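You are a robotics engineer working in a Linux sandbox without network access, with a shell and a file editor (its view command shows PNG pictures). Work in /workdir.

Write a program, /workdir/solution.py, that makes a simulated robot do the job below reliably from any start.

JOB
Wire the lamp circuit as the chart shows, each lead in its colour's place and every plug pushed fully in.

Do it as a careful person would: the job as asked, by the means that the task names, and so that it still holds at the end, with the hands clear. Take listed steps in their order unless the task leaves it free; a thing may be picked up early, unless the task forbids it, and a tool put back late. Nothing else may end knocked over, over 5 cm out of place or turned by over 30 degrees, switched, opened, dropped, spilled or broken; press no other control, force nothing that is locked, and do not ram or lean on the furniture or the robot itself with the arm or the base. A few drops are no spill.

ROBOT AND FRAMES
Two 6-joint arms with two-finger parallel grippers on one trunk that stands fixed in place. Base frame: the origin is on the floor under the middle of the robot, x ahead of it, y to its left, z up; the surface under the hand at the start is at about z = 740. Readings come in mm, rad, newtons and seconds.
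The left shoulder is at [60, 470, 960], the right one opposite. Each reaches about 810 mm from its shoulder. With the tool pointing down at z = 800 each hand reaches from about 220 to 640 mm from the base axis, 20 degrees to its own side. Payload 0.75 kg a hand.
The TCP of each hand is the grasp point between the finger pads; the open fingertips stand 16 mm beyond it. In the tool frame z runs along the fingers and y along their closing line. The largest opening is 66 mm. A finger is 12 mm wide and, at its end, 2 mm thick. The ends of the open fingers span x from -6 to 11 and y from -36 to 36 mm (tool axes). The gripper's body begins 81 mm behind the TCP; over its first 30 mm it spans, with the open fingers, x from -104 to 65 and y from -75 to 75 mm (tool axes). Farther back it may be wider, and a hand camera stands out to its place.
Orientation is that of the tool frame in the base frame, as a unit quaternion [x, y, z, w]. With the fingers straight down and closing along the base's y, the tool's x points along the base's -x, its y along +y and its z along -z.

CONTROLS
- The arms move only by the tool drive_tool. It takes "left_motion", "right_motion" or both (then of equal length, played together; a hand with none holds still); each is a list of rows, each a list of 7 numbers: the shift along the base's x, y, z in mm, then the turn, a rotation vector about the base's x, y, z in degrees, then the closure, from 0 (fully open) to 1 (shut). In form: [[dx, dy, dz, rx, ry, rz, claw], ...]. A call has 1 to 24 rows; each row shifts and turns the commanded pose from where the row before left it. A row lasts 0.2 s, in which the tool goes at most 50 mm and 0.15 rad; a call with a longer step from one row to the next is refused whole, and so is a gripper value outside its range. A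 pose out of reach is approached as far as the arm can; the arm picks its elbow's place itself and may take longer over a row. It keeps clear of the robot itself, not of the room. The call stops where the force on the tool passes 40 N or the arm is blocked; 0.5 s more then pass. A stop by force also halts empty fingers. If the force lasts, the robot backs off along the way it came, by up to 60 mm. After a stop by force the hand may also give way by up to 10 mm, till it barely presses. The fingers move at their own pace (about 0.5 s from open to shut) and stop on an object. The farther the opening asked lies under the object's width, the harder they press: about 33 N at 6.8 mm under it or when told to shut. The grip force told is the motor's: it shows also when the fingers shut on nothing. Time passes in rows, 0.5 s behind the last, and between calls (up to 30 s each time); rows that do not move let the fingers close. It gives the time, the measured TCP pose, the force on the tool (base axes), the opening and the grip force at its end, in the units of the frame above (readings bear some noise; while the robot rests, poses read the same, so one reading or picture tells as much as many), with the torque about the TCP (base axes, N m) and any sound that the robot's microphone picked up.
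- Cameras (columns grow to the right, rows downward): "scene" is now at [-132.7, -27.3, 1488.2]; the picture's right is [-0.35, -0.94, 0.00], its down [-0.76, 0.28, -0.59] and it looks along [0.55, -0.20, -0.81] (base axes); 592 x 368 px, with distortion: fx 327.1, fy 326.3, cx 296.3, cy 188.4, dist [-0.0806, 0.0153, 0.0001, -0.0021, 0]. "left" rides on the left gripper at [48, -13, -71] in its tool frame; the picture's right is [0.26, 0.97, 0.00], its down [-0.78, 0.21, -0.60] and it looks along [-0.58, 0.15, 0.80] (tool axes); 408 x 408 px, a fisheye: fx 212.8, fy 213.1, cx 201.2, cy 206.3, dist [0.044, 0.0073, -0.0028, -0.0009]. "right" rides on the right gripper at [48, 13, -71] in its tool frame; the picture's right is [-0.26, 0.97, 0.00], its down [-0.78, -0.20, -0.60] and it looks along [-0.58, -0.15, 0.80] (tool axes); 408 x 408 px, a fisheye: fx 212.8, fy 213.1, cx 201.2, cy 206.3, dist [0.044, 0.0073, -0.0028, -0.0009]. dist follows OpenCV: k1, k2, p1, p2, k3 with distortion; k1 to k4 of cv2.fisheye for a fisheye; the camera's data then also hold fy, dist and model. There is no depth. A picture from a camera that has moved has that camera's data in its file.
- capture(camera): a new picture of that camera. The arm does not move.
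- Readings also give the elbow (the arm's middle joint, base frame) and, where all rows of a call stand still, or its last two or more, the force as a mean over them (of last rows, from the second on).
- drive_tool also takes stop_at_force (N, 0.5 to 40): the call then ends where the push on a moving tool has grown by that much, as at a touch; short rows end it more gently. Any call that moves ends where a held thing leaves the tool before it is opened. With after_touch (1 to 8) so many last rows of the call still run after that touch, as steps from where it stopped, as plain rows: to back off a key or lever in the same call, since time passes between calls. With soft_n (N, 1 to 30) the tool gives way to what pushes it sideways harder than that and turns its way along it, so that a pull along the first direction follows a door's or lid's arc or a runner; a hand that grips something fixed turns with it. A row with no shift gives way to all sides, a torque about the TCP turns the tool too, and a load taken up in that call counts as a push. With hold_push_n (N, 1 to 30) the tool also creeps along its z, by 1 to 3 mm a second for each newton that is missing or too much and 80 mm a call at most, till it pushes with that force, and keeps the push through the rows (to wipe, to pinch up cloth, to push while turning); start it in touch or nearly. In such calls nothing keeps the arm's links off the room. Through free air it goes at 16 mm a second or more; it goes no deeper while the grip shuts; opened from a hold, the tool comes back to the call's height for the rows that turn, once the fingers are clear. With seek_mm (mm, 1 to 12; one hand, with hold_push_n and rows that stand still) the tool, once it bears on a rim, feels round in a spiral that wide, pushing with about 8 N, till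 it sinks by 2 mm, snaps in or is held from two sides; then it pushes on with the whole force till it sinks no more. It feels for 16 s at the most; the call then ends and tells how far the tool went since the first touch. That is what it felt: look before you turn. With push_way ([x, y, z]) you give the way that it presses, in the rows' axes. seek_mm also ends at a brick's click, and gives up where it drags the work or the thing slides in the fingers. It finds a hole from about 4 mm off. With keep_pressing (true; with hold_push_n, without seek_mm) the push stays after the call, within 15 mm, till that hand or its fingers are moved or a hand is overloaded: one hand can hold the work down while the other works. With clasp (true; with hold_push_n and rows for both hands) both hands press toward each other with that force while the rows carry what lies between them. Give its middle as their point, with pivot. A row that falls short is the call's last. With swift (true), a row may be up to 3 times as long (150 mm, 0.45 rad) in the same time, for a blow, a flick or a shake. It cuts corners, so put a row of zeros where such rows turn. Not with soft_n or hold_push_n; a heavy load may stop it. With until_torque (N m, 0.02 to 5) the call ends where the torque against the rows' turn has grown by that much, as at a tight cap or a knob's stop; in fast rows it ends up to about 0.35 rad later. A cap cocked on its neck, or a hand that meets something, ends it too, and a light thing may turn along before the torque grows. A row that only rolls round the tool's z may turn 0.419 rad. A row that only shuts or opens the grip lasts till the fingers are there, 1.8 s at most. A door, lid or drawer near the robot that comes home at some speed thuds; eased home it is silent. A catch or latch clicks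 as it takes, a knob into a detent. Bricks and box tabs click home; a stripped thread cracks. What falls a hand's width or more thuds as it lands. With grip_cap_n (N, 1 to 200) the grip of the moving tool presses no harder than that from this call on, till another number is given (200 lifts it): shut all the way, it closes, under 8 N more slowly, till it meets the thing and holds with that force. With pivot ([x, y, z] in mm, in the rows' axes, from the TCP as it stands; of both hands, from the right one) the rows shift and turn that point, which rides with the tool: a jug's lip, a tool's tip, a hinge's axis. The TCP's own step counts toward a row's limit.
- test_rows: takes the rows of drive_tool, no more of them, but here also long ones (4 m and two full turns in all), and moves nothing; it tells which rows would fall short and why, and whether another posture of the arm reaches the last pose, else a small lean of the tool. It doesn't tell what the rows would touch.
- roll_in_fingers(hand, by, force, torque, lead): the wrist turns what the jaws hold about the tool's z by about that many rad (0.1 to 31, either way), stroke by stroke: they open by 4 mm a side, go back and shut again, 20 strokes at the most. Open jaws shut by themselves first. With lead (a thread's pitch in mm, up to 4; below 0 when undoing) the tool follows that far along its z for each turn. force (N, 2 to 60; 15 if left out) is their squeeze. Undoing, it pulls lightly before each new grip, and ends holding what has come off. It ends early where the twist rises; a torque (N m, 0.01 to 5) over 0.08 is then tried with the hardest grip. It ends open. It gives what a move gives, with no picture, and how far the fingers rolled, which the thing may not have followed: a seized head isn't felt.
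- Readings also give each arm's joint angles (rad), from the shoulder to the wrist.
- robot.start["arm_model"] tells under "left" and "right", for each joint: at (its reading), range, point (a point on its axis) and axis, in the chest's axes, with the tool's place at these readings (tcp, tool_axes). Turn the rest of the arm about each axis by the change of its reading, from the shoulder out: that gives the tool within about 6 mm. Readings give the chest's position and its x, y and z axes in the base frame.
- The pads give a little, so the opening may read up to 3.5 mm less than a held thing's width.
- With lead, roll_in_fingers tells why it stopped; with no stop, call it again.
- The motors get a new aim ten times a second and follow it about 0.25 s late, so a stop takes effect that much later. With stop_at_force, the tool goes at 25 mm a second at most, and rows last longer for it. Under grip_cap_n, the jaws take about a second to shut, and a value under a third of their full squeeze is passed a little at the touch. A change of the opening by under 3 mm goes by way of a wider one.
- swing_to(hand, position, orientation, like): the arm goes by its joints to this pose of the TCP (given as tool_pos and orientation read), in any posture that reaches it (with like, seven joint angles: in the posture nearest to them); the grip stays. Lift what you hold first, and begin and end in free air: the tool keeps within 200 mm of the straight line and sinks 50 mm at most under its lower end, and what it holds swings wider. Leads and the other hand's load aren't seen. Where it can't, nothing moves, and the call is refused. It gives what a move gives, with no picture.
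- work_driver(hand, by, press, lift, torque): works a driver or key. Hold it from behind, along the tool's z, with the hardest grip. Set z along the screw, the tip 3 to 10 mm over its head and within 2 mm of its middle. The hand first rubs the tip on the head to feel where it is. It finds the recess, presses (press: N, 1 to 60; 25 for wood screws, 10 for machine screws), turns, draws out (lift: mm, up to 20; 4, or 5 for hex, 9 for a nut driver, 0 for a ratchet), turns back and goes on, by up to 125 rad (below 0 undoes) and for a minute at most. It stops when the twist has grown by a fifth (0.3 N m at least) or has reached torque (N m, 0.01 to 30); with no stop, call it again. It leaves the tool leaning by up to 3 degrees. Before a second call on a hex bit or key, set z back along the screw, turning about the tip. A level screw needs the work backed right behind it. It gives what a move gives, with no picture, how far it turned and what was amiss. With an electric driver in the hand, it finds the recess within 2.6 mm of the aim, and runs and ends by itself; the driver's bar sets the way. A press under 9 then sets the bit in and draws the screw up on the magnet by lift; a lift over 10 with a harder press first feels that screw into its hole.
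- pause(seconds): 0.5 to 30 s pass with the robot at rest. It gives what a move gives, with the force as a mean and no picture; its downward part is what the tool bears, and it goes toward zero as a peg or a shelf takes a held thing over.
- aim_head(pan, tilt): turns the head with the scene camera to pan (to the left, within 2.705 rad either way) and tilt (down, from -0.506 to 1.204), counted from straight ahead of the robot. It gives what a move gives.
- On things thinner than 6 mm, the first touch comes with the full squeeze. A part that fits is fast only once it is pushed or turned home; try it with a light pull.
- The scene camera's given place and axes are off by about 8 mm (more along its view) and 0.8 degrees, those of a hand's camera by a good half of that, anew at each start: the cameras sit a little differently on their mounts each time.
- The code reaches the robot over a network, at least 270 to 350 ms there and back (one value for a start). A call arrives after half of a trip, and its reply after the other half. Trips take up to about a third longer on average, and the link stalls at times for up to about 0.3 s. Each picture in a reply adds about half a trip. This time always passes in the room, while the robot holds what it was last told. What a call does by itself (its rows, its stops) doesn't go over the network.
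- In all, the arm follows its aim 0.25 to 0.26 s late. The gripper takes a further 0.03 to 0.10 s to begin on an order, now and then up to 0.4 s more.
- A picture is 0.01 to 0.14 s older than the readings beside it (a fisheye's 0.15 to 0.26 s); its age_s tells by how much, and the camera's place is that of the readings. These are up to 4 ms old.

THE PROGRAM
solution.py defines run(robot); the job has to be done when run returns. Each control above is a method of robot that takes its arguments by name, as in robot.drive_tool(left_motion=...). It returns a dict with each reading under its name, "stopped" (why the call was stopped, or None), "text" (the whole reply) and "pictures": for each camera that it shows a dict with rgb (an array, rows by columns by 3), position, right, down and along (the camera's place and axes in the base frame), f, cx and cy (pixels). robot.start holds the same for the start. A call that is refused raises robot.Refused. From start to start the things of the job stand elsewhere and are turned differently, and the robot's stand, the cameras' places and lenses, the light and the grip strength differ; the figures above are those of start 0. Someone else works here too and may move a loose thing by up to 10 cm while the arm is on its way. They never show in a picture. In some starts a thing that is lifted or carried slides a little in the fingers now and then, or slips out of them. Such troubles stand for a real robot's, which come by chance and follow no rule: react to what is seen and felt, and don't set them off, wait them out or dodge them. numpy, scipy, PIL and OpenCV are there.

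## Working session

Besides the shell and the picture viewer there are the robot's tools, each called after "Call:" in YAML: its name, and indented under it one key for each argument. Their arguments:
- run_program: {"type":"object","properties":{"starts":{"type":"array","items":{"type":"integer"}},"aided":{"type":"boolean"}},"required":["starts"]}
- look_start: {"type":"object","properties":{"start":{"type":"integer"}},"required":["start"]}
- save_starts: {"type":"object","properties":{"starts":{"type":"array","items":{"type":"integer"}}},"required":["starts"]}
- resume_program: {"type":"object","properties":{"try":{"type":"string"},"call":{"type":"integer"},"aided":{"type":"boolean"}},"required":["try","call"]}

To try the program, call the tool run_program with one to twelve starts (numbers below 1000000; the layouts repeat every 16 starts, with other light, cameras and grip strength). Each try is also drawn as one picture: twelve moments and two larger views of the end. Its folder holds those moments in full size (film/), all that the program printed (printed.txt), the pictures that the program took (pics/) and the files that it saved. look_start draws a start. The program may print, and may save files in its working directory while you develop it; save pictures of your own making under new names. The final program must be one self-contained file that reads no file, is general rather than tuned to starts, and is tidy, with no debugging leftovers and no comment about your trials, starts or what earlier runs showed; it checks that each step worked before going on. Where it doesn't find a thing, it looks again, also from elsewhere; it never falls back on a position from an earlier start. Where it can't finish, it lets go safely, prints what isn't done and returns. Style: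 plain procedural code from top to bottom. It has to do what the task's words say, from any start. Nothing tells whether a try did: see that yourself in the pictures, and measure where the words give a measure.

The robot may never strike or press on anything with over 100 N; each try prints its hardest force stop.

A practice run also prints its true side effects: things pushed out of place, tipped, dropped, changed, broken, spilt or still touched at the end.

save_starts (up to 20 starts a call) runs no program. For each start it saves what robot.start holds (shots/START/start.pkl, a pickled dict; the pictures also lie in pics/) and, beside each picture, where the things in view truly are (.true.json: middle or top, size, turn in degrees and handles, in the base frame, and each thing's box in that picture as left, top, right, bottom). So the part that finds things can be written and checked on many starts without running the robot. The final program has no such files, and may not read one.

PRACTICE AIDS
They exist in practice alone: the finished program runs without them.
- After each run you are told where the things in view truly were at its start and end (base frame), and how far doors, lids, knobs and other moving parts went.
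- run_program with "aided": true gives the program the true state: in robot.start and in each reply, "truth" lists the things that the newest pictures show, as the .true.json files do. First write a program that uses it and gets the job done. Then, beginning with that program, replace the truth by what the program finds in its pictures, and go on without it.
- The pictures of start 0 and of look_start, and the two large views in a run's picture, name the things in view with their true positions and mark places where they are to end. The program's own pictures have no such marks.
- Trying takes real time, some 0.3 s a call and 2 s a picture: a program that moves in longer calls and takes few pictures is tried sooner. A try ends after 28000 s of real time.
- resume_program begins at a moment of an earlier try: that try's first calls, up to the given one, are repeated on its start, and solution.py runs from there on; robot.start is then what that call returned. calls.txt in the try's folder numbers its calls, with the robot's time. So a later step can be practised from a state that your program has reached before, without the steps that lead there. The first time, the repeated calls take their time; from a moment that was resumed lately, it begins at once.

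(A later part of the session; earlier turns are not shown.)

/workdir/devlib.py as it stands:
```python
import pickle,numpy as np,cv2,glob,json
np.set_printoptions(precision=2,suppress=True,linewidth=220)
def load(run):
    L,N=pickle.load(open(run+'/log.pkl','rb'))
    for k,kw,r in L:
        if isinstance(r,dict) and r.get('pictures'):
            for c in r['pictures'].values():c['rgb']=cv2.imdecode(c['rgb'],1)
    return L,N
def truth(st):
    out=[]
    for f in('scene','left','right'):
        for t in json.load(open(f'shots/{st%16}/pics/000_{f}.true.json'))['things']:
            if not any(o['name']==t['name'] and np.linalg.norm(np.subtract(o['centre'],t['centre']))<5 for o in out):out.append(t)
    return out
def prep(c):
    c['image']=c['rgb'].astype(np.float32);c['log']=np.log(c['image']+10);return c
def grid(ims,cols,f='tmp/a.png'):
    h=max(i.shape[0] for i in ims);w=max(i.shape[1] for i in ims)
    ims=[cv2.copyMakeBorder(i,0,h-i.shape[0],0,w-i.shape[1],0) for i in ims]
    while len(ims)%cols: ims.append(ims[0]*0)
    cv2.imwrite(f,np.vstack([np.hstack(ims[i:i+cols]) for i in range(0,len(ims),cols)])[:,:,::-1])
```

```bash
cd /workdir; sed -n 318,345p parts/f_act.py; cat parts/a0_const.py; cat tmp/pokestat.py; cat rep.py
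```

```text
            return None
        arm.held = held
        step = side_step(w, arm, view, job.socket, roll, widest)
        askew = np.linalg.norm(np.cross((tool(arm) @ held)[:3, 0], socket_pose(w.state, job.socket)[:3, 0]))
        note('stage', askew=np.degrees(askew), step=step[1], seen=job.socket in view.seen)  # DEV
        if askew < 0.055 and (job.socket in view.seen or attempt > 1):
            break
        if job.socket not in view.seen and attempt > 0:
            loosen_box(w, job.socket[0], 2.5, 0.02)
    return roll, step


def run_up(w, arm, job, roll, step, aside):
    """Lead the pin to the mouth in ever shorter steps; gives how far left and up of the estimate it arrived."""
    target = tip(arm)
    for before, gain, across in RUN_UP:
        frame, sight = socket_pose(w.state, job.socket), mouth_pose(w, arm, job.socket, roll)[1]
        target, last = carry(frame, np.r_[0, aside + PIN_DROOP]) + on_approach(sight, before) + step * across, target
        advance(w, arm, target - last + gain * (last - tip(arm)), step=10)
        note('run', before=before, e=tip(arm) - target, f=arm.force, rot=gap(tool(arm), mouth_pose(w, arm, job.socket, roll)[0])[3:])  # DEV
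        if not holds(arm):
            return None
        if 5 < before < 40:
            view = look(w, arm)
            held = see_held(arm, view, job.colour)
            if held is None or not near(held, arm.held, 15, 0.25) or before < 30 and job.socket not in w.sighted:
                return None
            now, earlier = pixels(view.camera, arm.mount, np.array([held[:3, 3], arm.held[:3, 3]]))
"""Wires the lamp circuit as its chart shows.

The head reads the chart and finds the boxes and the plugs roughly. Each hand calibrates its camera on its own fingers
and its arm on the sockets' rings. Then plug after plug is taken from the table, led to its socket along the hand
camera's line of sight, and pushed in till it is heard to snap home. Lengths are in mm, and poses are 4 x 4 matrices.
"""
from types import SimpleNamespace

import cv2
import numpy as np
from numpy.lib.stride_tricks import sliding_window_view
from scipy.ndimage import gaussian_filter1d
from scipy.optimize import least_squares
from scipy.signal import find_peaks
from scipy.spatial.transform import Rotation

# The robot: the joints that move, how they trail their command, and how far they may be from what they read.
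JOINTS = [0, 1, 3, 4, 5, 6]
FRICTION_BAND = np.array([3.0, 11.0, 6.0, 1.5, 1.5, 3.0]) / 1000
SAG = np.array([0.0, 10.0, -22.0, 0.0, 8.0, 0.0]) / 1000
STIFFNESS = np.array([80, 250, 250, 60, 175, 22]) * 1000.0
MOST_LEAD = 0.11
JOINT_DROOP = [0, -0.012, 0.02, 0, -0.03, 0]
ARM_SPREAD = np.r_[0.025, 0.025, 0.03, 0.04, 0.05, 0.04, [0.02] * 6, [3.0] * 3, [0.01] * 3, [1.0] * 3, [0.007] * 3]
WORK_POSTURE = np.array([0.8, 0.4, 1.7, -0.2, 0.8, 1.0])
DECK = (185, 840)

# The table and the boxes. A lid's colour is given as log ratios to the wood's.
UP = np.array([0.0, 0.0, 1.0])
TABLE = 740.0
BARE_WOOD = np.mgrid[280:420:5, -200:200:5, TABLE:TABLE + 1][..., 0].transpose(1, 2, 0)
RED, BLACK, YELLOW, BLUE = (125, 25, 15), (22, 19, 15), (150, 110, 12), (30, 55, 105)
BOXES = [
    SimpleNamespace(name="switch", width=104, height=80, pitch=44, rings=(YELLOW, YELLOW), face=(130, 118, 90),
                    lid=(0.09, 0.26, 0.49)),
    SimpleNamespace(name="supply", width=130, height=110, pitch=48, rings=(RED, BLACK), face=(30, 42, 58),
                    lid=(-0.95, -0.5, 0.15)),
    SimpleNamespace(name="ammeter", width=130, height=125, pitch=48, rings=(RED, BLACK), face=(62, 57, 52),
                    lid=(-0.14, 0.08, 0.44)),
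    SimpleNamespace(name="lamp", width=104, height=80, pitch=44, rings=(BLUE, BLUE), face=(34, 58, 32),
                    lid=(-0.72, -0.13, -0.09))]
BOX_DEPTH = 120.0
SOCKETS = [(box, right) for box in range(4) for right in (0, 1)]
SOCKET_HEIGHT = 42.0
RING_RADII = [2.2, 3.0, 7.7, 8.2]

COLOURS = ("red", "blue", "yellow", "black")
# How much of the red, green and blue light each of the chart's inks takes from the paper.
INKS = {"red": (0.45, 0.9, 1), "blue": (1, 0.85, 0.55), "yellow": (0.3, 0.45, 1), "black": (0.87, 0.9, 1)}
# Mixes of the colour channels that set a plug's parts off from the wood, and by how many pixels the parts then swell.
AGAINST_WOOD = {"red": (-0.7, 0.7, 0), "blue": (0.5, 0, -0.5), "yellow": (0, 0, 1.5), "pin": (1, 0, -1)}
HALO = {"red": 0.2, "blue": 0.3, "yellow": 1.1, "black": 0.35, "pin": -0.1}

# Pin, body, relief and cable as sections: place behind the tip, half width, radius of the corners.
PLUG = [[(0, 1.35, 1.35), (5.5, 1.8, 1.8), (16.5, 1.8, 1.8)],
        [(16.5, 5.1, 2.3), (17.1, 5.7, 2.9), (45.8, 5.7, 2.9), (46.4, 5.1, 2.3)],
        [(46.4, 4.9, 4.9), (59.3, 2.6, 2.6)], [(59.3, 2, 2), (66, 2, 2)]]
PIN = 16.5
PIN_DROOP = np.array([0, 0.6])
# How far a plug may be shifted and turned from where it is expected.
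LYING_SPREAD = np.array([4, 3, 1.5, 0.02, 0.03, 0.15])
HELD_SPREAD = np.array([2.5, 0.4, 2.0, 0.02, 0.06, 0.015])
SEATED_SPREAD = np.array([4, 3, 1.0, 0.1, 0.02, 0.1])

# The fingers' opening over a plug, and the share of their landing place that other leads may take up.
OPENING = 25.0
CROWDED = 0.012
# Ways to hold a plug: the hand's tilt, and how far the pin's tip stands ahead of the TCP.
GRIPS = [(20, 36), (15, 38), (25, 35), (10, 42), (30, 35), (20, 40)]
# Where to hold a plug that is only to be moved aside: body, its front, relief, cable.
HANDLES = [36, 26, 54, 66]
# The hand's tilt for that, and its turn against the plug.
STANCES = [(20, 0), (5, 0), (32, 0), (-10, 0), (45, 0), (-25, 0), (0, 30), (0, -30)]
# Stops on the way to a socket: distance before it, share of the last miss that is made up, share of the side step.
RUN_UP = [(50, 1, 1), (35, 1, 1), (24, 1, 0.55), (14, 0.8, 0.1), (8, 0.6, 0), (3, 0.5, 0), (-2, 0.4, 0)]
import sys; sys.path.insert(0,'/workdir')
from rep import *
import os, collections
rows=[]
for run in sorted(os.listdir('runs')):
    if run[:3] not in sys.argv[1:]: continue
    try:L,N=pickle.load(open('runs/'+run+'/log.pkl','rb'))
    except Exception: continue
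    cur=None
    for i,t,k in N:
        if t=='plan':cur=dict(run=run,i=i,col=k['colour'],s=k['socket'],pokes=[],push=[],grip=None,arm=None)
        if cur is None: continue
        if t=='way':cur['grip']=gr(k['grip']);cur['arm']=k['arm']
        if t=='push':cur['push'].append((k['depth'],k['felt']))
        if t=='run' and k['before']<0: cur['push']=[]
        if t=='poke':cur['pokes'].append((k['at'],bool(k['went_in']),list(cur['push'])))
        if t=='result' and cur['pokes']:cur['res']=k['result'];rows.append(cur);cur=None
pickle.dump(rows,open('tmp/pokerows.pkl','wb'))
for key in (lambda r:(r['col'],r['s'],r['arm']),lambda r:r['grip'],lambda r:r['arm']):
    d=collections.defaultdict(list)
    for r in rows:d[key(r)].append(len(r['pokes']))
    for k,v in sorted(d.items(),key=str):print(k,len(v),'first-miss',sum(x>1 for x in v),[x for x in v if x>1])
    print()
for r in rows:
    if len(r['pokes'])>1:print(r['run'],r['i'],r['col'],r['s'],r['arm'],r['grip'],r['res'],' '.join('%s%s d%s'%(r1(a),'+' if w else '-',r1(p[min(1,len(p)-1)][0]) if p else '') for a,w,p in r['pokes']))
from devlib import *
from sol import *
import sys
NM=('switch box','battery supply','ammeter','lamp box')
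def tr(L,i):
    for j in range(i,-1,-1):
        if isinstance(L[j][2],dict) and L[j][2].get('truth'): return L[j][2]['truth']
def truetip(L,i,col,s):
    T=tr(L,i)
    if T is None: return None
    T=T['things'] if isinstance(T,dict) else T
    b=[t for t in T if t['name']==NM[s[0]]];P=[t for t in T if t['name']==col+' banana plug']
    if not b or not P:return None
    st=np.zeros(60);st[48+3*s[0]:51+3*s[0]]=b[0]['centre'][:2]+[np.radians(b[0]['yaw']+90)];F=socket_pose(st,s)
    p=min(P,key=lambda t:np.linalg.norm(F[:3,3]-[25,0,0]-t['centre']));h=np.radians(p['yaw']+90)
    return carry(np.linalg.inv(F),p['centre']+29.5*np.array([np.cos(h),np.sin(h),0])).round(1),p['yaw']-b[0]['yaw'],b[0]['centre'][:2]+[b[0]['yaw']+90]
def relsock(L,i,col,s):
    t=truetip(L,i,col,s)
    return '' if t is None else 'true tip %s yaw %d box %s'%t
r1=lambda x:np.round(x,1).tolist()
ph=lambda p:None if p is None else r1(np.r_[middle(p),np.degrees(heading_of(p))])
gr=lambda g:(round(np.degrees(np.arcsin(g[0,2]))),-g[0,3])
if __name__=='__main__':
    L,N=load('runs/'+sys.argv[1]);want=[int(a) for a in sys.argv[2:]];n=-1;col=None
    for i,tag,k in N:
        if tag=='plan':n+=1;col,s=k['colour'],k['socket']
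        if n not in want:continue
        if tag=='plan':print('==',n,i,col,s,k['aside'],ph(k['plug']))
        elif tag=='aim':print(' aim',k['arm'],k['way'] and (gr(k['way'][0]),ph(k['way'][1])))
        elif tag=='way':print(' way',k['arm'],gr(k['grip']),ph(k['place']))
        elif tag=='look':print('  look',i,k['seen'],r1(socket_pose(k['state'],s)[:2,3]),relsock(L,i,col,s) if k['held'] is not None or k['tool'][2,3]>780 else '')
        elif tag=='hover':print(' hover',ph(k['plug']),np.round(k['crowd'],3).tolist())
        elif tag=='down':print(' down',r1(k['e']),r1(k['rot']*57.3),r1(k['f']))
        elif tag=='fit':print(' fit %.2f'%k['share'],ph(k['plug']),np.round(k['crowd'],3).tolist())
        elif tag=='shut':print(' shut',k['width'],r1(k['held'][:3,3]))
        elif tag=='held':print(' held %.2f'%k['share'],r1((np.linalg.inv(k['before'])@k['held'])[:3,3]),r1(gap(np.linalg.inv(k['before'])@k['held'],np.eye(4))[3:]*57.3))
        elif tag=='run':print(' run',k['before'],r1(k['e']),r1(k['f']),r1(k['rot']*57.3) if k['before']<1 else '')
        elif tag=='push':print(' push d%.1f f%.1f'%(k['depth'],k['felt']),r1(k['side']),r1(k['f']),L[i][2]['stopped'] or '')
        elif tag=='pull':print(' pull b%.1f p%.1f'%(k['back'],k['pull']),r1(k['side']),r1(k['f']),L[i][2]['stopped'] or '','pop' if 'pop' in L[i][2]['text'] else '')
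        elif tag=='seat':print(' seat %.2f bare %.1f'%(k['share'],k['bare']),ph(k['plug']),r1(k['off']*[1,1,1,57,57,57]))
        elif tag=='regrip':print(' regrip',r1(k['off']*[1,1,1,57,57,57]))
        elif tag=='survey':print(' survey',i,r1(k['moved'].ravel()))
        else:print(' ',tag,i,{a:(np.round(b,2).tolist() if isinstance(b,(np.ndarray,float)) else b) for a,b in k.items()})
```

```bash
cd /workdir; cat parts/a_core.py; cat parts/d_plug.py
```

```text
# Geometry, and the arms

def turn(rotvec):
    return cv2.Rodrigues(np.asarray(rotvec, float))[0]


def pose(position=(0, 0, 0), axes=np.eye(3)):
    T = np.eye(4)
    T[:3, :3], T[:3, 3] = axes, position
    return T


def carry(T, points):
    return np.asarray(points, float) @ T[:3, :3].T + T[:3, 3]


def gap(A, B):
    """Shift and rotation vector that lead from pose B to pose A."""
    return np.r_[A[:3, 3] - B[:3, 3], Rotation.from_matrix(A[:3, :3] @ B[:3, :3].T).as_rotvec()]


def near(A, B, distance, angle):
    d = gap(A, B)
    return np.linalg.norm(d[:3]) < distance and np.linalg.norm(d[3:]) < angle


def between(A, B, share):
    d = gap(B, A) * share
    return pose(A[:3, 3] + d[:3], turn(d[3:]) @ A[:3, :3])


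def heading_of(T):
    return np.arctan2(T[1, 0], T[0, 0])


def hand_axes(heading, tilt):
    """Fingers down, leaning by tilt towards the heading (both in degrees)."""
    return turn([0, 0, np.radians(heading)]) @ turn([0, np.radians(180 - tilt), 0])


def chain(arm, q):
    """Tool pose and Jacobian of the ideal arm."""
    T, axes, points = np.eye(4), [], []
    for axis, point, angle in zip(arm.axes, arm.points, q - arm.home):
        axes.append(T[:3, :3] @ axis)
        points.append(carry(T, point))
        R = turn(axis * angle)
        T = T @ pose(point - R @ point, R)
    T = T @ arm.tool
    return T, np.vstack([np.cross(axes, T[:3, 3] - points).T, np.transpose(axes)])


def true_pose(arm, q, errors):
    """Tool pose of an arm with errors in its joints, its base and its flange."""
    T = chain(arm, q + errors[:6] + errors[6:12] * (q - WORK_POSTURE))[0]
    R, shoulder = turn(errors[15:18]), arm.points[1]
    return pose(shoulder - R @ shoulder + errors[12:15], R) @ T @ pose(errors[18:21], turn(errors[21:24]))


def joints_for(arm, goal, q, errors=np.zeros(24)):
    """Joint readings near q at which the tool is at the goal, or None."""
    for _ in range(30):
        miss = gap(goal, true_pose(arm, q, errors))
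        if np.abs(miss[:3]).max() < 0.005 and np.abs(miss[3:]).max() < 2e-5:
            return q
        step = np.linalg.lstsq(chain(arm, q + errors[:6])[1], miss, rcond=None)[0]
        q = q + step * min(1, 0.4 / np.abs(step).max())
    return None


def slack(arm, q):
    """How far (rad) the joints stay from their limits."""
    return np.minimum(q - arm.limits[:, 0], arm.limits[:, 1] - q).min()


def read_arm(arm, reply):
    arm.read = pose(reply[arm.name + "_tool_pos"], Rotation.from_quat(reply[arm.name + "_orientation"]).as_matrix())
    q = np.array(reply[arm.name + "_joint angles"])[JOINTS]
    T, jacobian = chain(arm, q)
    scale = np.array([1, 1, 1, 200, 200, 200])
    weighted = jacobian * scale[:, None]
    arm.q = q + np.linalg.solve(weighted.T @ weighted + np.eye(6), weighted.T @ (gap(arm.read, T) * scale))
    arm.width = reply[arm.name + "_gripper_width"]
    arm.force = np.array(reply[arm.name + "_wrist_force"])


def given_eye(camera):
    axes = np.transpose([camera["right"], camera["down"], camera["along"]])
    return pose(camera["position"], Rotation.from_matrix(axes).as_matrix())


def make_arm(start, name):
    model, chest = start["arm_model"][name], np.array(start["chest position"])
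    axes = np.array(model["axis"])[JOINTS]
    arm = SimpleNamespace(
        name=name, side=1 if name == "left" else -1, closure=0.0,
        axes=axes / np.linalg.norm(axes, axis=1)[:, None], points=np.array(model["point"])[JOINTS] + chest,
        home=np.array(model["at"])[JOINTS], limits=np.array(model["range"])[JOINTS],
        tool=pose(chest + model["tcp"], Rotation.from_matrix(np.transpose(model["tool_axes"])).as_matrix()),
        errors=np.zeros(24), sag=SAG.copy(), held=None, taken=None, nearer=0.0, parked=False)
    read_arm(arm, start)
    arm.aim, arm.lag = arm.read, np.zeros(6)
    arm.mount = np.linalg.inv(arm.read) @ given_eye(start["pictures"][name])
    return arm


def tool(arm):
    return true_pose(arm, arm.q, arm.errors)


def drive(w, arm, aims, closure=None, step=35, rest=0):
    """Lead the commanded pose through the aims; tells whether the arm followed to the end."""
    arm.closure = arm.closure if closure is None else closure
    rows, way = [], [arm.aim]
    for aim in aims:
        d = gap(aim, way[-1])
        n = int(max(np.linalg.norm(d[:3]) / step, np.linalg.norm(d[3:]) / 0.12)) + 1
        rows += [np.r_[d[:3] / n, np.degrees(d[3:] / n), arm.closure].tolist()] * n
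        way += [between(way[-1], aim, (i + 1) / n) for i in range(n)]
    rows += [[0, 0, 0, 0, 0, 0, arm.closure]] * rest
    for first in range(0, len(rows), 24):
        reply = w.robot.drive_tool(**{arm.name + "_motion": rows[first:first + 24]})
        read_arm(arm, reply)
        w.snapped = w.snapped or "snap" in reply["text"]
        arm.aim = way[min(first + 24, len(way) - 1)]
        aimed = joints_for(arm, arm.aim, arm.q)
        # After a stop, or short of a pose that it can't reach, the robot goes on from where the tool is.
        if reply["stopped"] or aimed is None or np.abs(aimed - arm.q).max() > 0.2:
            note('dropped', arm=arm.name, stopped=reply["stopped"], lag=None if aimed is None else aimed - arm.q)  # DEV
            arm.aim, arm.lag = arm.read, np.zeros(6)
            return False
        arm.lag = aimed - arm.q
    return True


def travel(w, arm, goals, **options):
    """Go through the goals, allowing for the joints' sag and friction."""
    q, aims = arm.q, []
    for goal in goals:
        q, last = joints_for(arm, goal, q, arm.errors), q
        if q is None or slack(arm, q) < -0.03:
            note('refused', arm=arm.name, q=q)  # DEV
            return False
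        way = np.clip((q - last) / 0.01, -1, 1)
        aims.append(chain(arm, q + arm.sag + way * FRICTION_BAND)[0])
    arm.parked = False
    done = drive(w, arm, aims, **options)
    if done:
        arm.sag = np.where(np.abs(way) > 0.5, arm.lag - way * FRICTION_BAND, arm.sag)
    return done


def shifted(T, shift):
    return pose(shift) @ T


def advance(w, arm, shift, **options):
    """A short step without a turn, for the last stretch of an approach."""
    return drive(w, arm, [shifted(arm.aim, arm.read[:3, :3] @ tool(arm)[:3, :3].T @ shift)], **options)


# Seeing plugs

def ramp(value, low, high):
    return np.clip((value - low) / (high - low), 0, 1)


def likeness(tint, colour):
    """0 to 1 for how much pixels, given as log ratios to the wood, look like a lead of this colour."""
    warm, yellow, light = tint[..., 0] - tint[..., 1], tint[..., 1] - tint[..., 2], tint.mean(-1)
    if colour == "red":
        return ramp(warm, 0.25, 0.55)
    if colour == "yellow":
        return ramp(yellow, 0.2, 0.5) * ramp(warm, 0.45, 0.25)
    if colour == "blue":
        return ramp(warm + yellow, -0.6, -1.0)
    colourless = ramp(warm, 0.35, 0.15) * ramp(warm + yellow, -1.05, -0.8) * ramp(yellow, 0.45, 0.25)
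    return ramp(light, -0.45, -0.8) * colourless


def wood_tint(view, points):
    """The picture as log ratios to the wood at these points of the table."""
    uv = pixels(view.camera, view.eye, points)
    colours = sample(view.camera["log"], uv)
    wooden = (sample(view.mask, uv) > 0.5) & (colours[..., 0] - colours[..., 2] > 0.3)
    return view.camera["log"] - np.median(colours[wooden] if wooden.any() else colours[0], 0)


def solid(sections):
    """Corners of a bar with rounded square sections, in the plug's frame: at its tip, x along the pin."""
    angles = np.radians(np.add.outer([0, 90, 180, 270], [1, 30, 60, 89]).ravel())
    ways = np.c_[np.cos(angles), np.sin(angles)]
    return np.vstack([np.c_[np.full(16, -back), np.sign(ways) * (half - radius) + ways * radius]
                      for back, half, radius in sections])


def plug_outline(camera, eye, mask, plug, with_pin):
    """Visible points of a plug's outline, their pixels and outward normals, and the part that each is on."""
    hulls, rows = [], []
    for part, sections in enumerate(PLUG):
        corners = solid(sections)
        uv = pixels(camera, eye, carry(plug, corners))
        order = cv2.convexHull(uv.astype(np.float32), returnPoints=False)[:, 0]
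        hulls.append(uv[order].astype(np.float32))
        loop = np.c_[corners, uv][np.r_[order, order[0]]]
        length = np.r_[0, np.linalg.norm(np.diff(loop[:, 3:], axis=0), axis=1).cumsum()]
        at = np.arange(0, length[-1], 1.0 if part == 0 else 1.5)
        points = np.transpose([np.interp(at, length, column) for column in loop.T[:3]])
        uv = pixels(camera, eye, carry(plug, points))
        normals = (np.roll(uv, -1, 0) - np.roll(uv, 1, 0))[:, ::-1] * [1, -1]
        rows.append(np.c_[points, uv, normals / np.linalg.norm(normals, axis=1)[:, None], np.full(len(at), part)])
    rows = np.vstack(rows[0 if with_pin else 1:3])
    beyond = rows[:, 3:5] + 2 * rows[:, 5:7]
    free = [all(cv2.pointPolygonTest(hull, tuple(b), True) < -1 for hull in hulls) for b in beyond]
    rows = rows[np.array(free) & (sample(mask, rows[None, :, 3:5])[0] > 0.99)]
    return rows[:, :3], rows[:, 3:5], rows[:, 5:7], rows[:, 7].astype(int)


def against_wood(camera, colour):
    """A picture that rises from a part of this colour to the wood around it."""
    image = camera["image"]
    if colour == "black":
        return 0.8 * np.ptp(image, axis=2) + 0.3 * image.mean(2)
    return image / (image.sum(2, keepdims=True) + 30) * 300 @ np.float32(AGAINST_WOOD[colour])


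def fit_plug(camera, eye, mask, colour, guess, spread, with_pin=True):
    """Pose of a plug near the guess, from its outline against the wood, and the share of the outline that fits."""
    def place(v):
        return guess @ pose([-30, 0, 0]) @ pose(v[:3] * spread[:3], turn(v[3:] * spread[3:])) @ pose([30, 0, 0])

    images = [against_wood(camera, "pin"), against_wood(camera, colour)]
    v = np.zeros(6)
    for reach in (7, 5, 3, 2.5, 2.5):
        points, uv, normals, parts = plug_outline(camera, eye, mask, place(v), with_pin)
        if len(points) < 20:
            return guess, 0.0
        (pin, pin_clear), (edge, clear) = [trace_edges(image, uv, normals, reach, 2.5) for image in images]
        edge, clear = np.where(parts[:, None] == 0, pin, edge), np.where(parts == 0, pin_clear & (reach < 4), clear)

        slopes = np.transpose([((pixels(camera, eye, carry(place(v + 0.01 * e), points)) - uv) * normals).sum(1) / 0.01
                               for e in np.eye(6)])[clear]
        wanted = (((edge - uv) * normals).sum(1) - np.where(parts == 0, HALO["pin"], HALO[colour]))[clear]
        change = np.zeros(6)
        for scale in np.geomspace(reach, 0.25 * reach, 6):
            weights = 0.5 / (scale ** 2 + (wanted - slopes @ change) ** 2)
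            change = np.linalg.solve(slopes.T * weights @ slopes + np.eye(6), slopes.T * weights @ wanted - v)
        v = v + change
    return place(v), (np.abs(wanted - slopes @ change) < 0.9).sum() / len(points)


def lying(x, y, heading):
    """Pose of a plug whose body's middle lies there on the table."""
    return pose([x, y, TABLE + 6], turn([0, 0, heading])) @ pose([30, 0, 0])


def middle(plug):
    return carry(plug, [-30, 0, 0])


def level(plug):
    return lying(*middle(plug)[:2], heading_of(plug))


def opening_at(ahead):
    return OPENING if ahead < 50 else 17.0


def plug_kernels(headings, cell):
    """For each heading, weights that favour a plug's body and relief on bare table."""
    x, y = np.meshgrid(*[np.arange(-22, 23) * cell] * 2, indexing="ij")
    kernels = []
    for heading in headings:
        a, b = x * np.cos(heading) + y * np.sin(heading), np.abs(y * np.cos(heading) - x * np.sin(heading))
        zones = [(1.0, (np.abs(a) < 14) & (b < 5.5)), (0.3, (np.abs(a + 24) < 7) & (b < 2.5)),
                 (-1.0, (np.abs(a) < 20) & (np.abs(b - 14) < 3)), (-0.4, (np.abs(a - 26) < 6) & (b < 7)),
                 (-0.3, (np.abs(a + 27) < 5) & (np.abs(b - 8) < 2.5))]
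        kernels.append(sum(gain * zone / zone.sum() for gain, zone in zones).ravel())
    return np.float32(kernels)


def spot_plugs(view, colour, xs, ys):
    """Rough poses of what look like plugs of one colour on this part of the table, with their scores."""
    cell, headings = 1.5, np.radians(np.arange(-180, 180, 10))
    grid = table_grid(np.arange(*xs, cell), np.arange(*ys, cell), TABLE + 7)
    uv = pixels(view.camera, view.eye, grid)
    like = np.float32(likeness(sample(wood_tint(view, grid), uv), colour) * (sample(view.mask, uv) > 0.5))
    spots = cv2.blur(like, (5, 5)) - cv2.blur(like, (25, 25)) > 0.35
    windows = sliding_window_view(np.pad(like, 22), (45, 45))[spots].reshape(-1, 45 * 45)
    scores = windows @ plug_kernels(headings, cell).T
    places, plugs = grid[spots], []
    while len(scores) and scores.max() > 0.5:
        spot, heading = np.unravel_index(scores.argmax(), scores.shape)
        plugs.append((lying(*places[spot, :2], headings[heading]), scores.max()))
        scores[np.all(np.abs(carry(np.linalg.inv(plugs[-1][0]), places) + [50, 0, 0]) < [55, 11, 10], axis=1)] = 0
    return plugs


def best_fit(view, eye, colour, guesses, spread, with_pin=True):
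    fits = [fit_plug(view.camera, eye, view.mask, colour, guess, spread, with_pin) for guess in guesses]
    return max(fits, key=lambda fit: fit[1])


def find_plugs(view, colour):
    """Poses of the plugs of one colour that lie on the table, wholly in a hand's picture."""
    plugs = []
    for guess, score in spot_plugs(view, colour, view.eye[0, 3] + [-130, 210], view.eye[1, 3] + [-190, 190]):
        if score > 0.65:
            ways = guess, lying(*middle(guess)[:2], heading_of(guess) + np.pi)
            fits = [fit_plug(view.camera, view.eye, view.mask, colour, way, LYING_SPREAD) for way in ways]
            plug = max(fits, key=lambda fit: fit[1] + 0.05 * (fit[0][0, 0] + fit[0][:3, 0] @ guess[:3, 0]))[0]
            axis = pixels(view.camera, view.eye, carry(plug, np.linspace([-30, 0, 0], [-55, 0, 0], 8)))
            least = 0.5 if plug[0, 0] > 0 else 0.7
            if max(share for _, share in fits) > least and sample(view.mask, axis[None]).min() > 0.5:
                plugs.append(plug)
    return plugs


def other_leads(view, colour, plug):
    """1 where the picture shows a lead of another colour, on the wood around this plug."""
    tint = wood_tint(view, carry(plug, table_grid(np.arange(-100, 20, 3), np.arange(-60, 61, 3), -6)))
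    likes = {other: likeness(tint, other) for other in COLOURS}
    likes["black"] *= ramp(tint[..., 0] - tint[..., 2], -0.2, -0.35)
    return np.float32(np.max([likes[other] for other in COLOURS if other != colour], 0) * view.mask)


def taken_up(view, colour, plug, zones):
    """The share that other leads take up in a hand's picture, for each (from, to, half width) zone along a plug."""
    others = cv2.morphologyEx(other_leads(view, colour, plug), cv2.MORPH_OPEN, np.ones((3, 3), np.uint8))
    grids = [np.vstack([table_grid(np.arange(rear, front + 1), np.linspace(-half, half, 31), z) for z in (-3, 6)])
             for rear, front, half in zones]
    return np.array([sample(others, pixels(view.camera, view.eye, carry(plug, grid))).mean() for grid in grids])


def crowding(view, colour, plug):
    """For each of the handles, how much of the fingers' landing place is taken up."""
    return taken_up(view, colour, plug, [(-7 - ahead, 13 - ahead, opening_at(ahead) / 2 + 4) for ahead in HANDLES])
```

```bash
cd /workdir; python3 tmp/pokestat.py 027 | tail -30; python3 tmp/pokestat.py 025 026 | tail -25; ls runs | tail -14
```

```text
('blue', (2, 1), 'left') 2 first-miss 0 []
('blue', (2, 1), 'right') 10 first-miss 0 []
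('blue', (3, 0), 'right') 13 first-miss 2 [8, 2]
('red', (0, 1), 'left') 12 first-miss 0 []
('red', (1, 0), 'left') 13 first-miss 1 [8]
('yellow', (0, 0), 'left') 12 first-miss 1 [2]
('yellow', (2, 0), 'left') 6 first-miss 1 [5]
('yellow', (2, 0), 'right') 6 first-miss 0 []

(10, np.float64(42.0)) 18 first-miss 1 [2]
(15, np.float64(38.0)) 13 first-miss 0 []
(20, np.float64(36.0)) 47 first-miss 9 [2, 2, 2, 8, 8, 5, 3, 2, 2]
(25, np.float64(35.0)) 17 first-miss 2 [2, 2]
(30, np.float64(35.0)) 3 first-miss 0 []

left 52 first-miss 7 [2, 2, 8, 2, 5, 2, 2]
right 46 first-miss 5 [2, 8, 3, 2, 2]

027_start165 243 black (1, 1) left (20, np.float64(36.0)) in [0.8, 0.4]- d3.4 [0.2, 0.0]+ d7.6
027_start167 293 black (1, 1) right (20, np.float64(36.0)) in [-2.4, -2.3]- d [-1.3, -0.5]+ d7.5
027_start168 236 black (1, 1) left (20, np.float64(36.0)) in [0.5, -1.5]- d3.4 [0.8, 0.2]+ d6.6
027_start170 80 red (1, 0) left (20, np.float64(36.0)) missed [-0.8, 0.4]- d4.7 [-1.1, -1.1]- d0.5 [-1.2, -0.7]- d-0.0 [-1.6, 0.3]- d0.2 [-1.2, -0.3]- d0.7 [-1.3, 0.2]- d0.1 [-1.9, -0.2]- d-0.6 [-0.7, -0.6]- d-0.3
027_start172 131 blue (3, 0) right (20, np.float64(36.0)) missed [-3.0, -3.1]- d [-0.4, -0.4]- d6.0 [-1.0, -0.4]- d3.2 [-0.9, -0.5]- d3.1 [0.3, -1.6]- d3.1 [-0.5, -0.5]- d3.6 [-1.7, -3.5]- d [0.7, 0.4]- d2.9
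027_start172 305 yellow (0, 0) left (10, np.float64(42.0)) in [-1.6, 0.1]- d5.0 [-0.9, 0.4]+ d6.9
027_start172 483 yellow (2, 0) left (20, np.float64(36.0)) in [-0.7, 0.2]- d4.2 [-1.0, -0.9]- d2.8 [-0.9, 0.5]- d3.6 [1.0, -1.0]- d3.3 [0.1, -0.4]+ d10.3
027_start175 250 black (1, 1) right (20, np.float64(36.0)) in [0.1, 1.2]- d4.2 [0.2, -0.7]- d2.5 [-0.7, 0.3]+ d8.8
027_start176 135 blue (3, 0) right (20, np.float64(36.0)) in [0.6, -0.9]- d5.2 [-1.0, -0.6]+ d9.5
027_start176 219 black (1, 1) right (25, np.float64(35.0)) in [0.7, -0.2]- d3.0 [-0.3, 0.2]+ d7.3
027_start177 266 black (1, 1) left (25, np.float64(35.0)) in [0.2, -1.7]- d2.2 [-0.7, 0.5]+ d9.5
027_start185 285 black (1, 1) left (20, np.float64(36.0)) in [0.1, -0.6]- d1.6 [1.8, -0.3]+ d6.2
left 105 first-miss 14 [2, 6, 2, 6, 2, 2, 2, 2, 3, 2, 2, 2, 3, 2]
right 91 first-miss 8 [2, 2, 2, 2, 3, 3, 2, 3]

025_start145 273 black (1, 1) left (25, np.float64(35.0)) in [-0.4, -0.2]- d3.4 [-0.4, 1.0]+ d7.6
025_start149 165 yellow (0, 0) left (10, np.float64(42.0)) short [0.7, -0.5]- d5.3 [-0.4, -1.2]- d6.3 [0.4, -0.2]- d5.8 [-0.5, 0.0]- d6.5 [1.3, 0.9]- d6.9 [0.7, -0.4]+ d7.2
025_start150 276 black (1, 1) right (30, np.float64(35.0)) in [0.8, 2.1]- d4.9 [1.6, 0.5]+ d2.5
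025_start151 34 red (0, 1) left (20, np.float64(36.0)) in [1.2, -2.5]- d [-0.5, -0.1]+ d10.3
025_start152 163 yellow (0, 0) left (10, np.float64(42.0)) in [0.5, -0.9]- d4.4 [-0.6, 1.0]- d4.9 [0.3, -0.1]- d6.1 [-0.9, 0.3]- d5.7 [0.6, 1.1]- d5.3 [-0.5, -0.7]+ d6.0
025_start154 74 red (1, 0) left (20, np.float64(36.0)) in [-0.9, -0.6]- d3.7 [0.3, 0.7]+ d8.3
025_start155 133 blue (3, 0) right (20, np.float64(36.0)) in [-3.0, 0.8]- d [-1.2, -0.6]+ d7.6
025_start155 215 black (3, 1) right (15, np.float64(38.0)) in [-5.9, -6.2]- d [-0.8, -0.8]+ d6.8
025_start158 270 black (1, 1) right (20, np.float64(36.0)) in [0.1, -1.1]- d4.6 [-0.2, -1.4]+ d8.3
025_start159 164 yellow (0, 0) left (15, np.float64(38.0)) in [0.9, 0.2]- d5.5 [0.8, 0.4]+ d7.5
025_start159 265 black (1, 1) right (20, np.float64(36.0)) in [-0.1, 0.7]- d4.0 [-0.5, -1.1]- d5.1 [-0.1, -0.1]+ d4.6
026_start153 308 yellow (2, 0) left (20, np.float64(36.0)) in [2.9, -3.7]- d [1.5, -0.7]+ d8.6
026_start160 197 black (1, 1) right (25, np.float64(35.0)) in [0.1, 0.2]- d3.4 [0.8, -1.0]- d1.9 [-1.2, -1.0]+ d6.7
026_start161 251 black (1, 1) left (25, np.float64(35.0)) in [-0.1, -0.7]- d3.2 [-1.1, 0.2]+ d3.3
026_start162 287 black (1, 1) left (25, np.float64(35.0)) in [0.0, -0.5]- d2.8 [-0.9, 0.6]- d2.2 [1.8, -1.5]+ d5.2
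026_start163 82 red (1, 0) left (20, np.float64(36.0)) in [-0.4, -0.5]- d3.1 [0.8, 1.3]+ d7.1
026_start164 34 red (0, 1) left (15, np.float64(38.0)) in [-0.5, 0.8]+ d6.9 [-0.6, 0.3]+ d7.9
026_start164 315 red (1, 0) left (20, np.float64(36.0)) in [-0.2, 0.5]- d4.2 [0.2, -0.5]+ d7.8
026_start166 157 black (3, 1) right (15, np.float64(38.0)) in [2.8, 0.4]- d [0.7, -0.4]+ d8.7
026_start166 208 red (1, 0) left (20, np.float64(36.0)) in [-1.7, 0.9]- d3.7 [-0.9, 0.6]- d3.7 [0.3, 0.4]+ d3.6
026_start166 363 yellow (2, 0) right (20, np.float64(36.0)) in [-0.0, 0.3]- d4.8 [1.5, 0.7]- d0.8 [0.8, 0.5]+ d8.6
026_start169 158 yellow (0, 0) left (10, np.float64(42.0)) in [0.3, 0.8]- d4.5 [-0.4, 0.3]+ d9.1
026_start171
026_start174
027_start165
027_start167
027_start168
027_start170
027_start172
027_start173
027_start175
027_start176
027_start177
027_start180
027_start182
027_start185
```

```bash
cd /workdir; python3 - <<'E'
import pickle
L,N=pickle.load(open('runs/027_start172/log.pkl','rb'))
n=-1
for i,t,k in N:
    if t=='plan':n+=1;print(n,i,k['colour'],k['socket'],k['aside'])
    if t=='result':print('   ',k)
E
python3 rep.py 027_start172 2 | head -120
```

```text
0 32 red (0, 1) False
    {'result': 'in'}
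1 64 red (1, 0) False
    {'result': 'in'}
2 98 blue (2, 1) False
    {'result': 'in'}
3 131 blue (3, 0) False
    {'result': 'missed'}
4 305 yellow (0, 0) False
    {'result': 'in'}
5 362 blue (3, 0) False
    {'result': 'in'}
6 396 black (3, 1) False
    {'result': 'in'}
7 433 yellow (2, 0) True
    {'result': 'moved'}
8 450 black (1, 1) False
    {'result': 'in'}
9 483 yellow (2, 0) False
    {'result': 'in'}
== 2 98 blue (2, 1) False [391.5, 55.1, 746.0, -10.0]
 aim left ((20, np.float64(36.0)), None)
  look 100 [(2, 0)] [479.9, 19.3] 
 hover [384.3, 53.9, 743.7, -9.1] [0.0, 0.0, 0.0010000000474974513, 0.0]
 way left (20, np.float64(36.0)) None
 down [-0.1, 2.4, -0.1] [1.2, 0.4, -0.5] [-3.1, 5.4, 2.2]
 down [-0.9, -0.3, -0.2] [1.1, 0.4, -0.6] [-3.1, 6.1, 2.5]
  look 103 [(2, 0), (2, 1)] [479.9, 19.3] 
 fit 0.96 [385.0, 54.2, 743.6, -9.1] [0.0, 0.0, 0.0, 0.0]
 down [-2.5, -2.0, 1.1] [1.1, 0.2, -0.9] [-2.1, 4.4, 2.7]
 down [-3.5, -2.7, 1.2] [1.0, 0.2, -1.2] [-4.1, 6.4, 3.5]
 down [-3.0, -3.5, 0.9] [0.0, 0.0, 0.0] [-5.5, 8.7, 7.8]
 shut 11.1 [-32.6, 0.0, 23.9]
  look 109 [(2, 1)] [479.4, 19.6] 
 held 0.77 [1.0, -0.3, 1.1] [-0.2, -2.7, -1.1]
  stage 109 {'askew': 2.96, 'step': -2.0, 'seen': True}
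 run 50 [-4.0, -2.7, -2.2] [-4.0, 7.7, 0.9] 
 run 35 [0.1, -1.0, -0.1] [-5.7, 7.8, 1.1] 
  look 112 [(2, 1)] [479.0, 20.0] 
 held 0.67 [-0.6, 0.1, 0.2] [-0.1, 0.6, 0.2]
 run 24 [-0.9, -1.5, 0.0] [-5.2, 7.9, 1.2] 
  look 114 [(2, 1)] [478.9, 20.1] 
 held 0.86 [-0.2, -0.0, 0.5] [-0.2, -0.7, -0.0]
 run 14 [0.5, -1.0, -0.1] [-5.4, 8.3, 1.5] 
  look 116 [(2, 1)] [478.8, 20.1] 
 held 0.80 [-0.5, -0.0, 0.6] [0.0, -0.4, 0.1]
 run 8 [0.1, -0.6, -1.0] [-5.7, 7.6, 2.2] 
  look 118 [(2, 1), (3, 0)] [479.6, 20.5] 
 held 0.80 [-0.6, 0.1, 0.7] [0.2, -0.3, 0.2]
 run 3 [-0.5, -0.3, -0.3] [-6.6, 7.0, 1.6] 
 run -2 [-1.3, -0.7, -0.4] [-6.5, 7.6, 1.9] [-0.2, -2.1, -1.5]
 push d6.0 f0.5 [5.3, 0.3, -0.5] [-0.5, 0.3, -0.9] 
 push d9.1 f1.0 [8.4, 0.5, -0.7] [-1.0, -0.6, 0.4] 
 push d14.3 f0.0 [13.6, 0.1, -1.0] [0.4, -4.6, 0.0] 
 push d15.5 f7.4 [14.9, -0.2, -1.0] [-7.3, 3.6, 2.6] 
 push d19.6 f8.9 [18.9, 0.1, -0.9] [-8.9, 0.5, 0.6] 
  poke 126 {'at': [-0.52, -0.63], 'went_in': np.True_}
  result 128 {'result': 'in'}
 survey 131 [1.7, -3.3, -6.5, -1.4, -0.5, 1.4, 0.5, 8.5]
```

```bash
cd /workdir; python3 rep.py 027_start172 3 | grep -v "^  look" | cut -c1-130 | head -130
```

```text
== 3 131 blue (3, 0) False [420.0, -91.0, 746.0, 10.0]
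 aim right ((20, np.float64(36.0)), None)
 hover [415.5, -97.3, 743.0, 15.5] [0.003000000026077032, 0.0, 0.004999999888241291, 0.0]
 way right (20, np.float64(36.0)) None
 down [0.2, 7.4, 2.5] [0.7, 0.6, -5.2] [-1.2, -0.6, 2.2]
 down [-0.2, 3.0, 2.8] [0.8, 0.6, -4.7] [-0.5, 1.2, 2.2]
 fit 0.80 [416.6, -96.0, 743.9, 16.1] [0.010999999940395355, 0.0020000000949949026, 0.013000000268220901, 0.0]
 down [-3.0, 0.3, -2.0] [0.2, 0.7, -4.7] [-2.5, -1.8, 0.8]
 down [-3.5, -0.2, 1.3] [0.3, 0.8, -4.8] [-9.7, -6.9, 10.7]
 shut 10.9 [-33.1, 0.0, 24.2]
 held 0.53 [1.4, -0.9, 0.7] [0.2, -0.2, -0.9]
  stage 141 {'askew': 1.25, 'step': 11.99, 'seen': True}
 run 50 [-5.8, -2.7, -6.6] [-4.6, -5.3, 0.9] 
 run 35 [1.2, -1.8, -2.4] [-4.5, -6.3, 1.7] 
 held 0.47 [-0.1, -0.2, 0.1] [0.1, 0.0, -0.2]
  retaken 144 {'off': [2.5, 0.08, 9.38, -0.04, -11.63, 0.67], 'share': 0.65}
 run 24 [-0.3, 1.0, 2.6] [-4.3, -3.6, 1.8] 
 held 0.60 [0.2, -0.0, -0.4] [-0.0, 1.3, -0.2]
 run 14 [-0.0, 2.4, 1.7] [-0.5, 0.1, 1.9] 
 held 0.60 [-0.1, 0.0, 0.0] [-0.0, 0.7, -0.1]
 run 8 [-1.0, -1.3, -1.7] [-3.0, -2.1, 2.6] 
 held 0.59 [-0.6, 0.0, -0.2] [0.0, 0.9, -0.1]
 run 3 [-2.8, -2.6, -3.3] [-4.7, -6.5, 2.0] 
 run -2 [-1.2, -2.8, -2.6] [-5.3, -5.8, 0.6] [0.7, -11.8, 1.3]
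  poke 152 {'at': [-3.04, -3.12], 'went_in': np.False_}
  late 152 {'late': 0.0}
 held 0.66 [-0.7, 0.8, -5.6] [-0.1, 5.7, 0.9]
  stage 155 {'askew': 5.71, 'step': 5.99, 'seen': True}
 held 0.70 [0.7, -0.1, 1.0] [0.0, -0.6, -0.2]
  stage 157 {'askew': 0.89, 'step': 5.99, 'seen': True}
 run 50 [0.2, -1.9, -0.3] [-4.9, -6.1, 1.5] 
 run 35 [-0.3, 0.1, -1.5] [-5.3, -6.7, 1.8] 
 held 0.67 [-0.5, -0.1, 0.3] [-0.0, -0.5, -0.1]
 run 24 [0.7, -1.6, -0.3] [-5.2, -6.0, 0.2] 
 held 0.64 [-0.4, -0.2, 1.5] [0.0, -1.5, -0.2]
 run 14 [-0.8, -1.3, -0.2] [-5.8, -5.7, 1.0] 
 held 0.67 [-0.8, -0.2, 1.3] [0.0, -1.3, -0.2]
 run 8 [-1.0, -0.7, -0.6] [-5.5, -6.8, 1.3] 
 held 0.67 [-1.1, -0.2, 1.2] [0.1, -1.2, -0.2]
 run 3 [-0.8, -0.9, -1.2] [-6.4, -6.5, 1.4] 
 run -2 [-0.9, -0.3, -0.3] [-6.4, -6.2, 1.1] [-0.6, -0.1, 0.4]
 push d5.9 f0.6 [4.9, -0.5, 0.4] [-0.6, -0.3, 0.4] 
 push d6.0 f4.2 [5.0, 0.8, 0.1] [-4.2, -1.0, 2.3] 
 push d6.3 f4.9 [5.3, 1.0, 0.0] [-5.0, 1.1, 2.1] 
 push d6.4 f8.2 [5.4, 1.1, -0.1] [-8.2, -0.5, 1.8] 
  poke 173 {'at': [-0.41, -0.36], 'went_in': False}
  late 173 {'late': 2.75}
 held 0.70 [-0.1, 0.0, -0.4] [-0.0, 0.4, 0.1]
  stage 176 {'askew': 0.58, 'step': 2.0, 'seen': False}
 held 0.70 [0.1, 0.0, 0.0] [-0.0, -0.0, 0.0]
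  stage 178 {'askew': 0.43, 'step': 2.0, 'seen': False}
 held 0.70 [-0.1, -0.0, 0.2] [-0.0, -0.2, -0.0]
  stage 180 {'askew': 0.2, 'step': 2.0, 'seen': False}
 run 50 [0.4, -2.8, -0.7] [-4.9, -5.2, 1.6] 
 run 35 [1.4, 0.1, -0.7] [-6.4, -7.0, 1.3] 
 held 0.69 [-0.5, -0.1, 0.6] [0.0, -0.7, -0.1]
 run 24 [-1.5, -0.7, 0.2] [-5.5, -6.5, 1.2] 
 held 0.69 [-0.7, -0.2, 1.4] [0.1, -1.4, -0.3]
 run 14 [0.6, -1.4, -0.7] [-5.8, -7.3, 1.3] 
 held 0.65 [-1.1, -0.3, 1.6] [0.1, -1.5, -0.3]
 run 8 [-1.2, 0.1, 0.0] [-6.0, -7.1, 1.5] 
 held 0.67 [-1.1, -0.2, 1.4] [0.1, -1.4, -0.2]
 run 3 [-0.7, -1.0, -1.0] [-6.5, -5.9, 1.9] 
 run -2 [-0.1, -1.0, -0.7] [-5.2, -6.5, 1.6] [-1.2, 0.3, -0.1]
 push d3.1 f3.6 [1.2, 1.4, -0.5] [-3.6, -0.9, 0.2] 
 push d3.2 f9.1 [1.4, 2.2, -0.7] [-9.0, -3.1, 1.8] 
  poke 194 {'at': [-0.95, -0.4], 'went_in': False}
  late 194 {'late': 0.0}
 held 0.67 [-0.2, 0.0, -0.6] [0.0, 0.5, 0.0]
  stage 197 {'askew': 1.07, 'step': 9.99, 'seen': False}
 held 0.70 [0.2, -0.0, 0.5] [-0.0, -0.5, -0.0]
  stage 199 {'askew': 0.35, 'step': 9.99, 'seen': False}
 held 0.70 [-0.1, -0.0, -0.3] [0.0, 0.2, 0.0]
  stage 201 {'askew': 0.5, 'step': 9.99, 'seen': False}
 run 50 [0.7, -0.5, -0.5] [-5.1, -6.7, 1.3] 
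 run 35 [-0.7, -0.4, -0.2] [-5.8, -7.0, 0.1] 
 held 0.68 [-0.4, -0.1, 0.4] [0.0, -0.5, -0.1]
 run 24 [-2.0, -1.8, -1.5] [-5.0, -6.7, 0.5] 
 held 0.68 [-0.4, -0.1, 1.5] [-0.0, -1.4, -0.1]
 run 14 [0.1, -0.1, 0.4] [-6.2, -6.3, 1.8] 
 held 0.71 [-0.9, -0.1, 1.3] [0.0, -1.3, -0.1]
 run 8 [-0.8, -1.6, -1.5] [-5.5, -5.8, 1.4] 
 held 0.70 [-1.2, -0.2, 1.5] [0.0, -1.5, -0.1]
 run 3 [0.6, -0.5, -0.8] [-5.2, -5.6, 2.4] 
 run -2 [0.3, -1.4, -1.2] [-6.4, -6.7, 1.6] [-0.9, 1.1, -0.0]
 push d2.7 f5.0 [0.5, 1.8, -1.5] [-4.9, -2.9, 0.5] 
 push d3.1 f8.6 [0.8, 2.4, -1.6] [-8.5, -3.3, 1.3] 
  poke 215 {'at': [-0.9, -0.53], 'went_in': False}
  late 215 {'late': 0.0}
 held 0.70 [0.0, 0.0, 0.1] [-0.0, -0.1, 0.0]
  stage 218 {'askew': 0.16, 'step': 5.99, 'seen': False}
 held 0.70 [-0.1, -0.0, 0.2] [0.0, -0.1, -0.1]
  stage 220 {'askew': 0.26, 'step': 5.99, 'seen': False}
 held 0.70 [0.1, 0.0, -0.2] [-0.0, 0.2, 0.0]
  stage 222 {'askew': 0.18, 'step': 5.99, 'seen': False}
 run 50 [-2.5, -2.6, -1.3] [-5.9, -6.3, 1.5] 
 run 35 [1.4, -1.0, -1.1] [-5.5, -5.7, 0.6] 
 held 0.62 [-0.5, -0.2, 1.1] [0.0, -1.1, -0.2]
 run 24 [-0.5, 1.9, 1.0] [-5.3, -7.2, 2.5] 
 held 0.66 [-0.4, -0.2, 1.8] [0.0, -1.8, -0.3]
 run 14 [0.4, -1.3, -1.3] [-5.8, -6.6, 2.3] 
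 held 0.71 [-1.0, -0.3, 1.7] [0.1, -1.7, -0.3]
 run 8 [-0.2, 0.9, -0.6] [-5.3, -6.5, 1.5] 
 held 0.66 [-1.3, -0.3, 1.8] [0.0, -1.9, -0.3]
 run 3 [0.2, -0.8, -0.7] [-5.5, -7.2, 1.7] 
 run -2 [-2.2, 0.0, -0.5] [-6.7, -7.0, 1.8] [-0.1, 0.4, 0.0]
 push d2.8 f2.1 [3.0, 1.0, -1.1] [-2.1, -0.8, -0.6] 
 push d3.1 f6.8 [3.3, 2.4, -2.2] [-6.7, -1.9, 2.0] 
 push d3.8 f9.7 [4.0, 2.9, -2.1] [-9.6, -1.4, -0.1] 
  poke 237 {'at': [0.28, -1.64], 'went_in': False}
  late 237 {'late': 0.61}
 held 0.70 [-0.0, 0.0, -0.1] [-0.0, 0.1, 0.0]
  stage 240 {'askew': 0.12, 'step': 0.0, 'seen': False}
 held 0.70 [0.1, -0.0, 0.3] [0.0, -0.2, -0.0]
  stage 242 {'askew': 0.4, 'step': 0.0, 'seen': False}
 held 0.70 [-0.0, 0.0, -0.1] [-0.0, 0.0, 0.0]
  stage 244 {'askew': 0.23, 'step': 0.0, 'seen': False}
 run 50 [-0.9, -1.6, -0.7] [-5.7, -6.2, 1.5] 
 run 35 [-0.3, 0.6, -1.1] [-6.0, -6.6, 1.3] 
 held 0.68 [-0.6, -0.1, 0.5] [0.0, -0.7, -0.1]
 run 24 [-0.4, -1.6, 0.4] [-5.9, -6.3, 1.5] 
 held 0.69 [-0.7, -0.3, 1.7] [0.1, -1.6, -0.3]
 run 14 [0.1, -0.8, -1.6] [-5.4, -7.0, 1.8] 
 held 0.61 [-1.0, -0.3, 2.1] [0.1, -2.0, -0.3]
 run 8 [-0.3, -0.3, -1.7] [-6.1, -6.4, 2.0] 
 held 0.67 [-1.1, -0.3, 1.5] [0.1, -1.5, -0.3]
 run 3 [1.4, -0.5, -0.8] [-5.5, -6.7, 1.4] 
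 run -2 [-1.1, -1.0, -0.5] [-5.6, -6.3, 1.1] [-0.2, 0.3, -0.1]
 push d2.9 f2.9 [2.0, 1.2, -0.0] [-2.9, -0.1, -0.5] 
 push d3.6 f9.3 [2.7, 2.2, -0.4] [-9.2, -3.4, 2.6] 
```

```bash
cd /workdir; cat tmp/heldov.py; python3 rep.py 027_start172 3 | grep "^  look" | cut -c1-100 | head -40; python3 tmp/heldov.py 027_start172:148-193
```

```text
import sys; sys.path.insert(0,'/workdir')
from rep import *
ims=[]
for spec in sys.argv[1:]:
    run,rng=spec.split(':');a,b=map(int,rng.split('-'))
    L,N=load('runs/'+run)
    for i,t,k in N:
        if t=='look':lk=k
        if t=='held' and a<=i<=b:
            c=prep(L[i][2]['pictures'][lk['arm']]);mount=lk['mount']
            im=cv2.resize(c['rgb'],None,fx=4,fy=4,interpolation=cv2.INTER_CUBIC);im=np.clip(im*1.5,0,255).astype(np.uint8)
            mask=free_view(c,mount,lk['width'])
            for T,col in((k['before'],(0,255,255)),(k['held'],(255,0,255))):
                p,uv,n,parts=plug_outline(c,mount,np.ones_like(mask),T,True)
                for u in uv:cv2.circle(im,tuple(np.int32(u*4+1.5)),1,col,-1)
            u=pixels(c,mount,carry(k['held'],[-25,0,0]))*4
            im=np.ascontiguousarray(im[int(u[1])-330:int(u[1])+270,int(u[0])-170:int(u[0])+170][::-1,::-1]);cv2.putText(im,'%d %.2f'%(i,k['share']),(3,14),0,0.5,(255,255,255),1);ims.append(im)
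grid(ims,4)
  look 133 [(3, 0), (3, 1)] [467.7, -76.2] 
  look 136 [(3, 0), (3, 1)] [469.5, -75.0] 
  look 141 [(3, 0)] [470.0, -74.8] 
  look 144 [(3, 0)] [469.7, -75.0] 
  look 146 [(3, 0)] [469.8, -74.9] 
  look 148 [(3, 0)] [469.9, -74.9] 
  look 150 [] [469.9, -74.9] 
  look 155 [(3, 0)] [470.3, -74.7] 
  look 157 [(3, 0)] [470.3, -74.7] 
  look 160 [(3, 0)] [470.1, -74.7] 
  look 162 [] [470.1, -74.7] 
  look 164 [] [470.1, -74.7] 
  look 166 [] [470.1, -74.7] 
  look 176 [] [470.1, -74.7] 
  look 178 [] [470.1, -74.7] 
  look 180 [] [470.1, -74.7] 
  look 183 [] [470.1, -74.7] 
  look 185 [] [470.1, -74.7] 
  look 187 [] [470.1, -74.7] 
  look 189 [] [470.1, -74.7] 
  look 197 [] [470.1, -74.7] 
  look 199 [] [470.1, -74.7] 
  look 201 [] [470.1, -74.7] 
  look 204 [(3, 0)] [470.4, -73.5] 
  look 206 [(3, 0)] [470.4, -74.2] 
  look 208 [] [470.4, -74.2] 
  look 210 [] [470.4, -74.2] 
  look 218 [] [470.4, -74.2] 
  look 220 [] [470.4, -74.2] 
  look 222 [] [470.4, -74.2] 
  look 225 [] [470.4, -74.2] 
  look 227 [] [470.4, -74.2] 
  look 229 [] [470.4, -74.2] 
  look 231 [] [470.4, -74.2] 
  look 240 [] [470.4, -74.2] 
  look 242 [] [470.4, -74.2] 
  look 244 [] [470.4, -74.2] 
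  look 247 [] [470.4, -74.2] 
  look 249 [] [470.4, -74.2] 
  look 251 [] [470.4, -74.2] 
```

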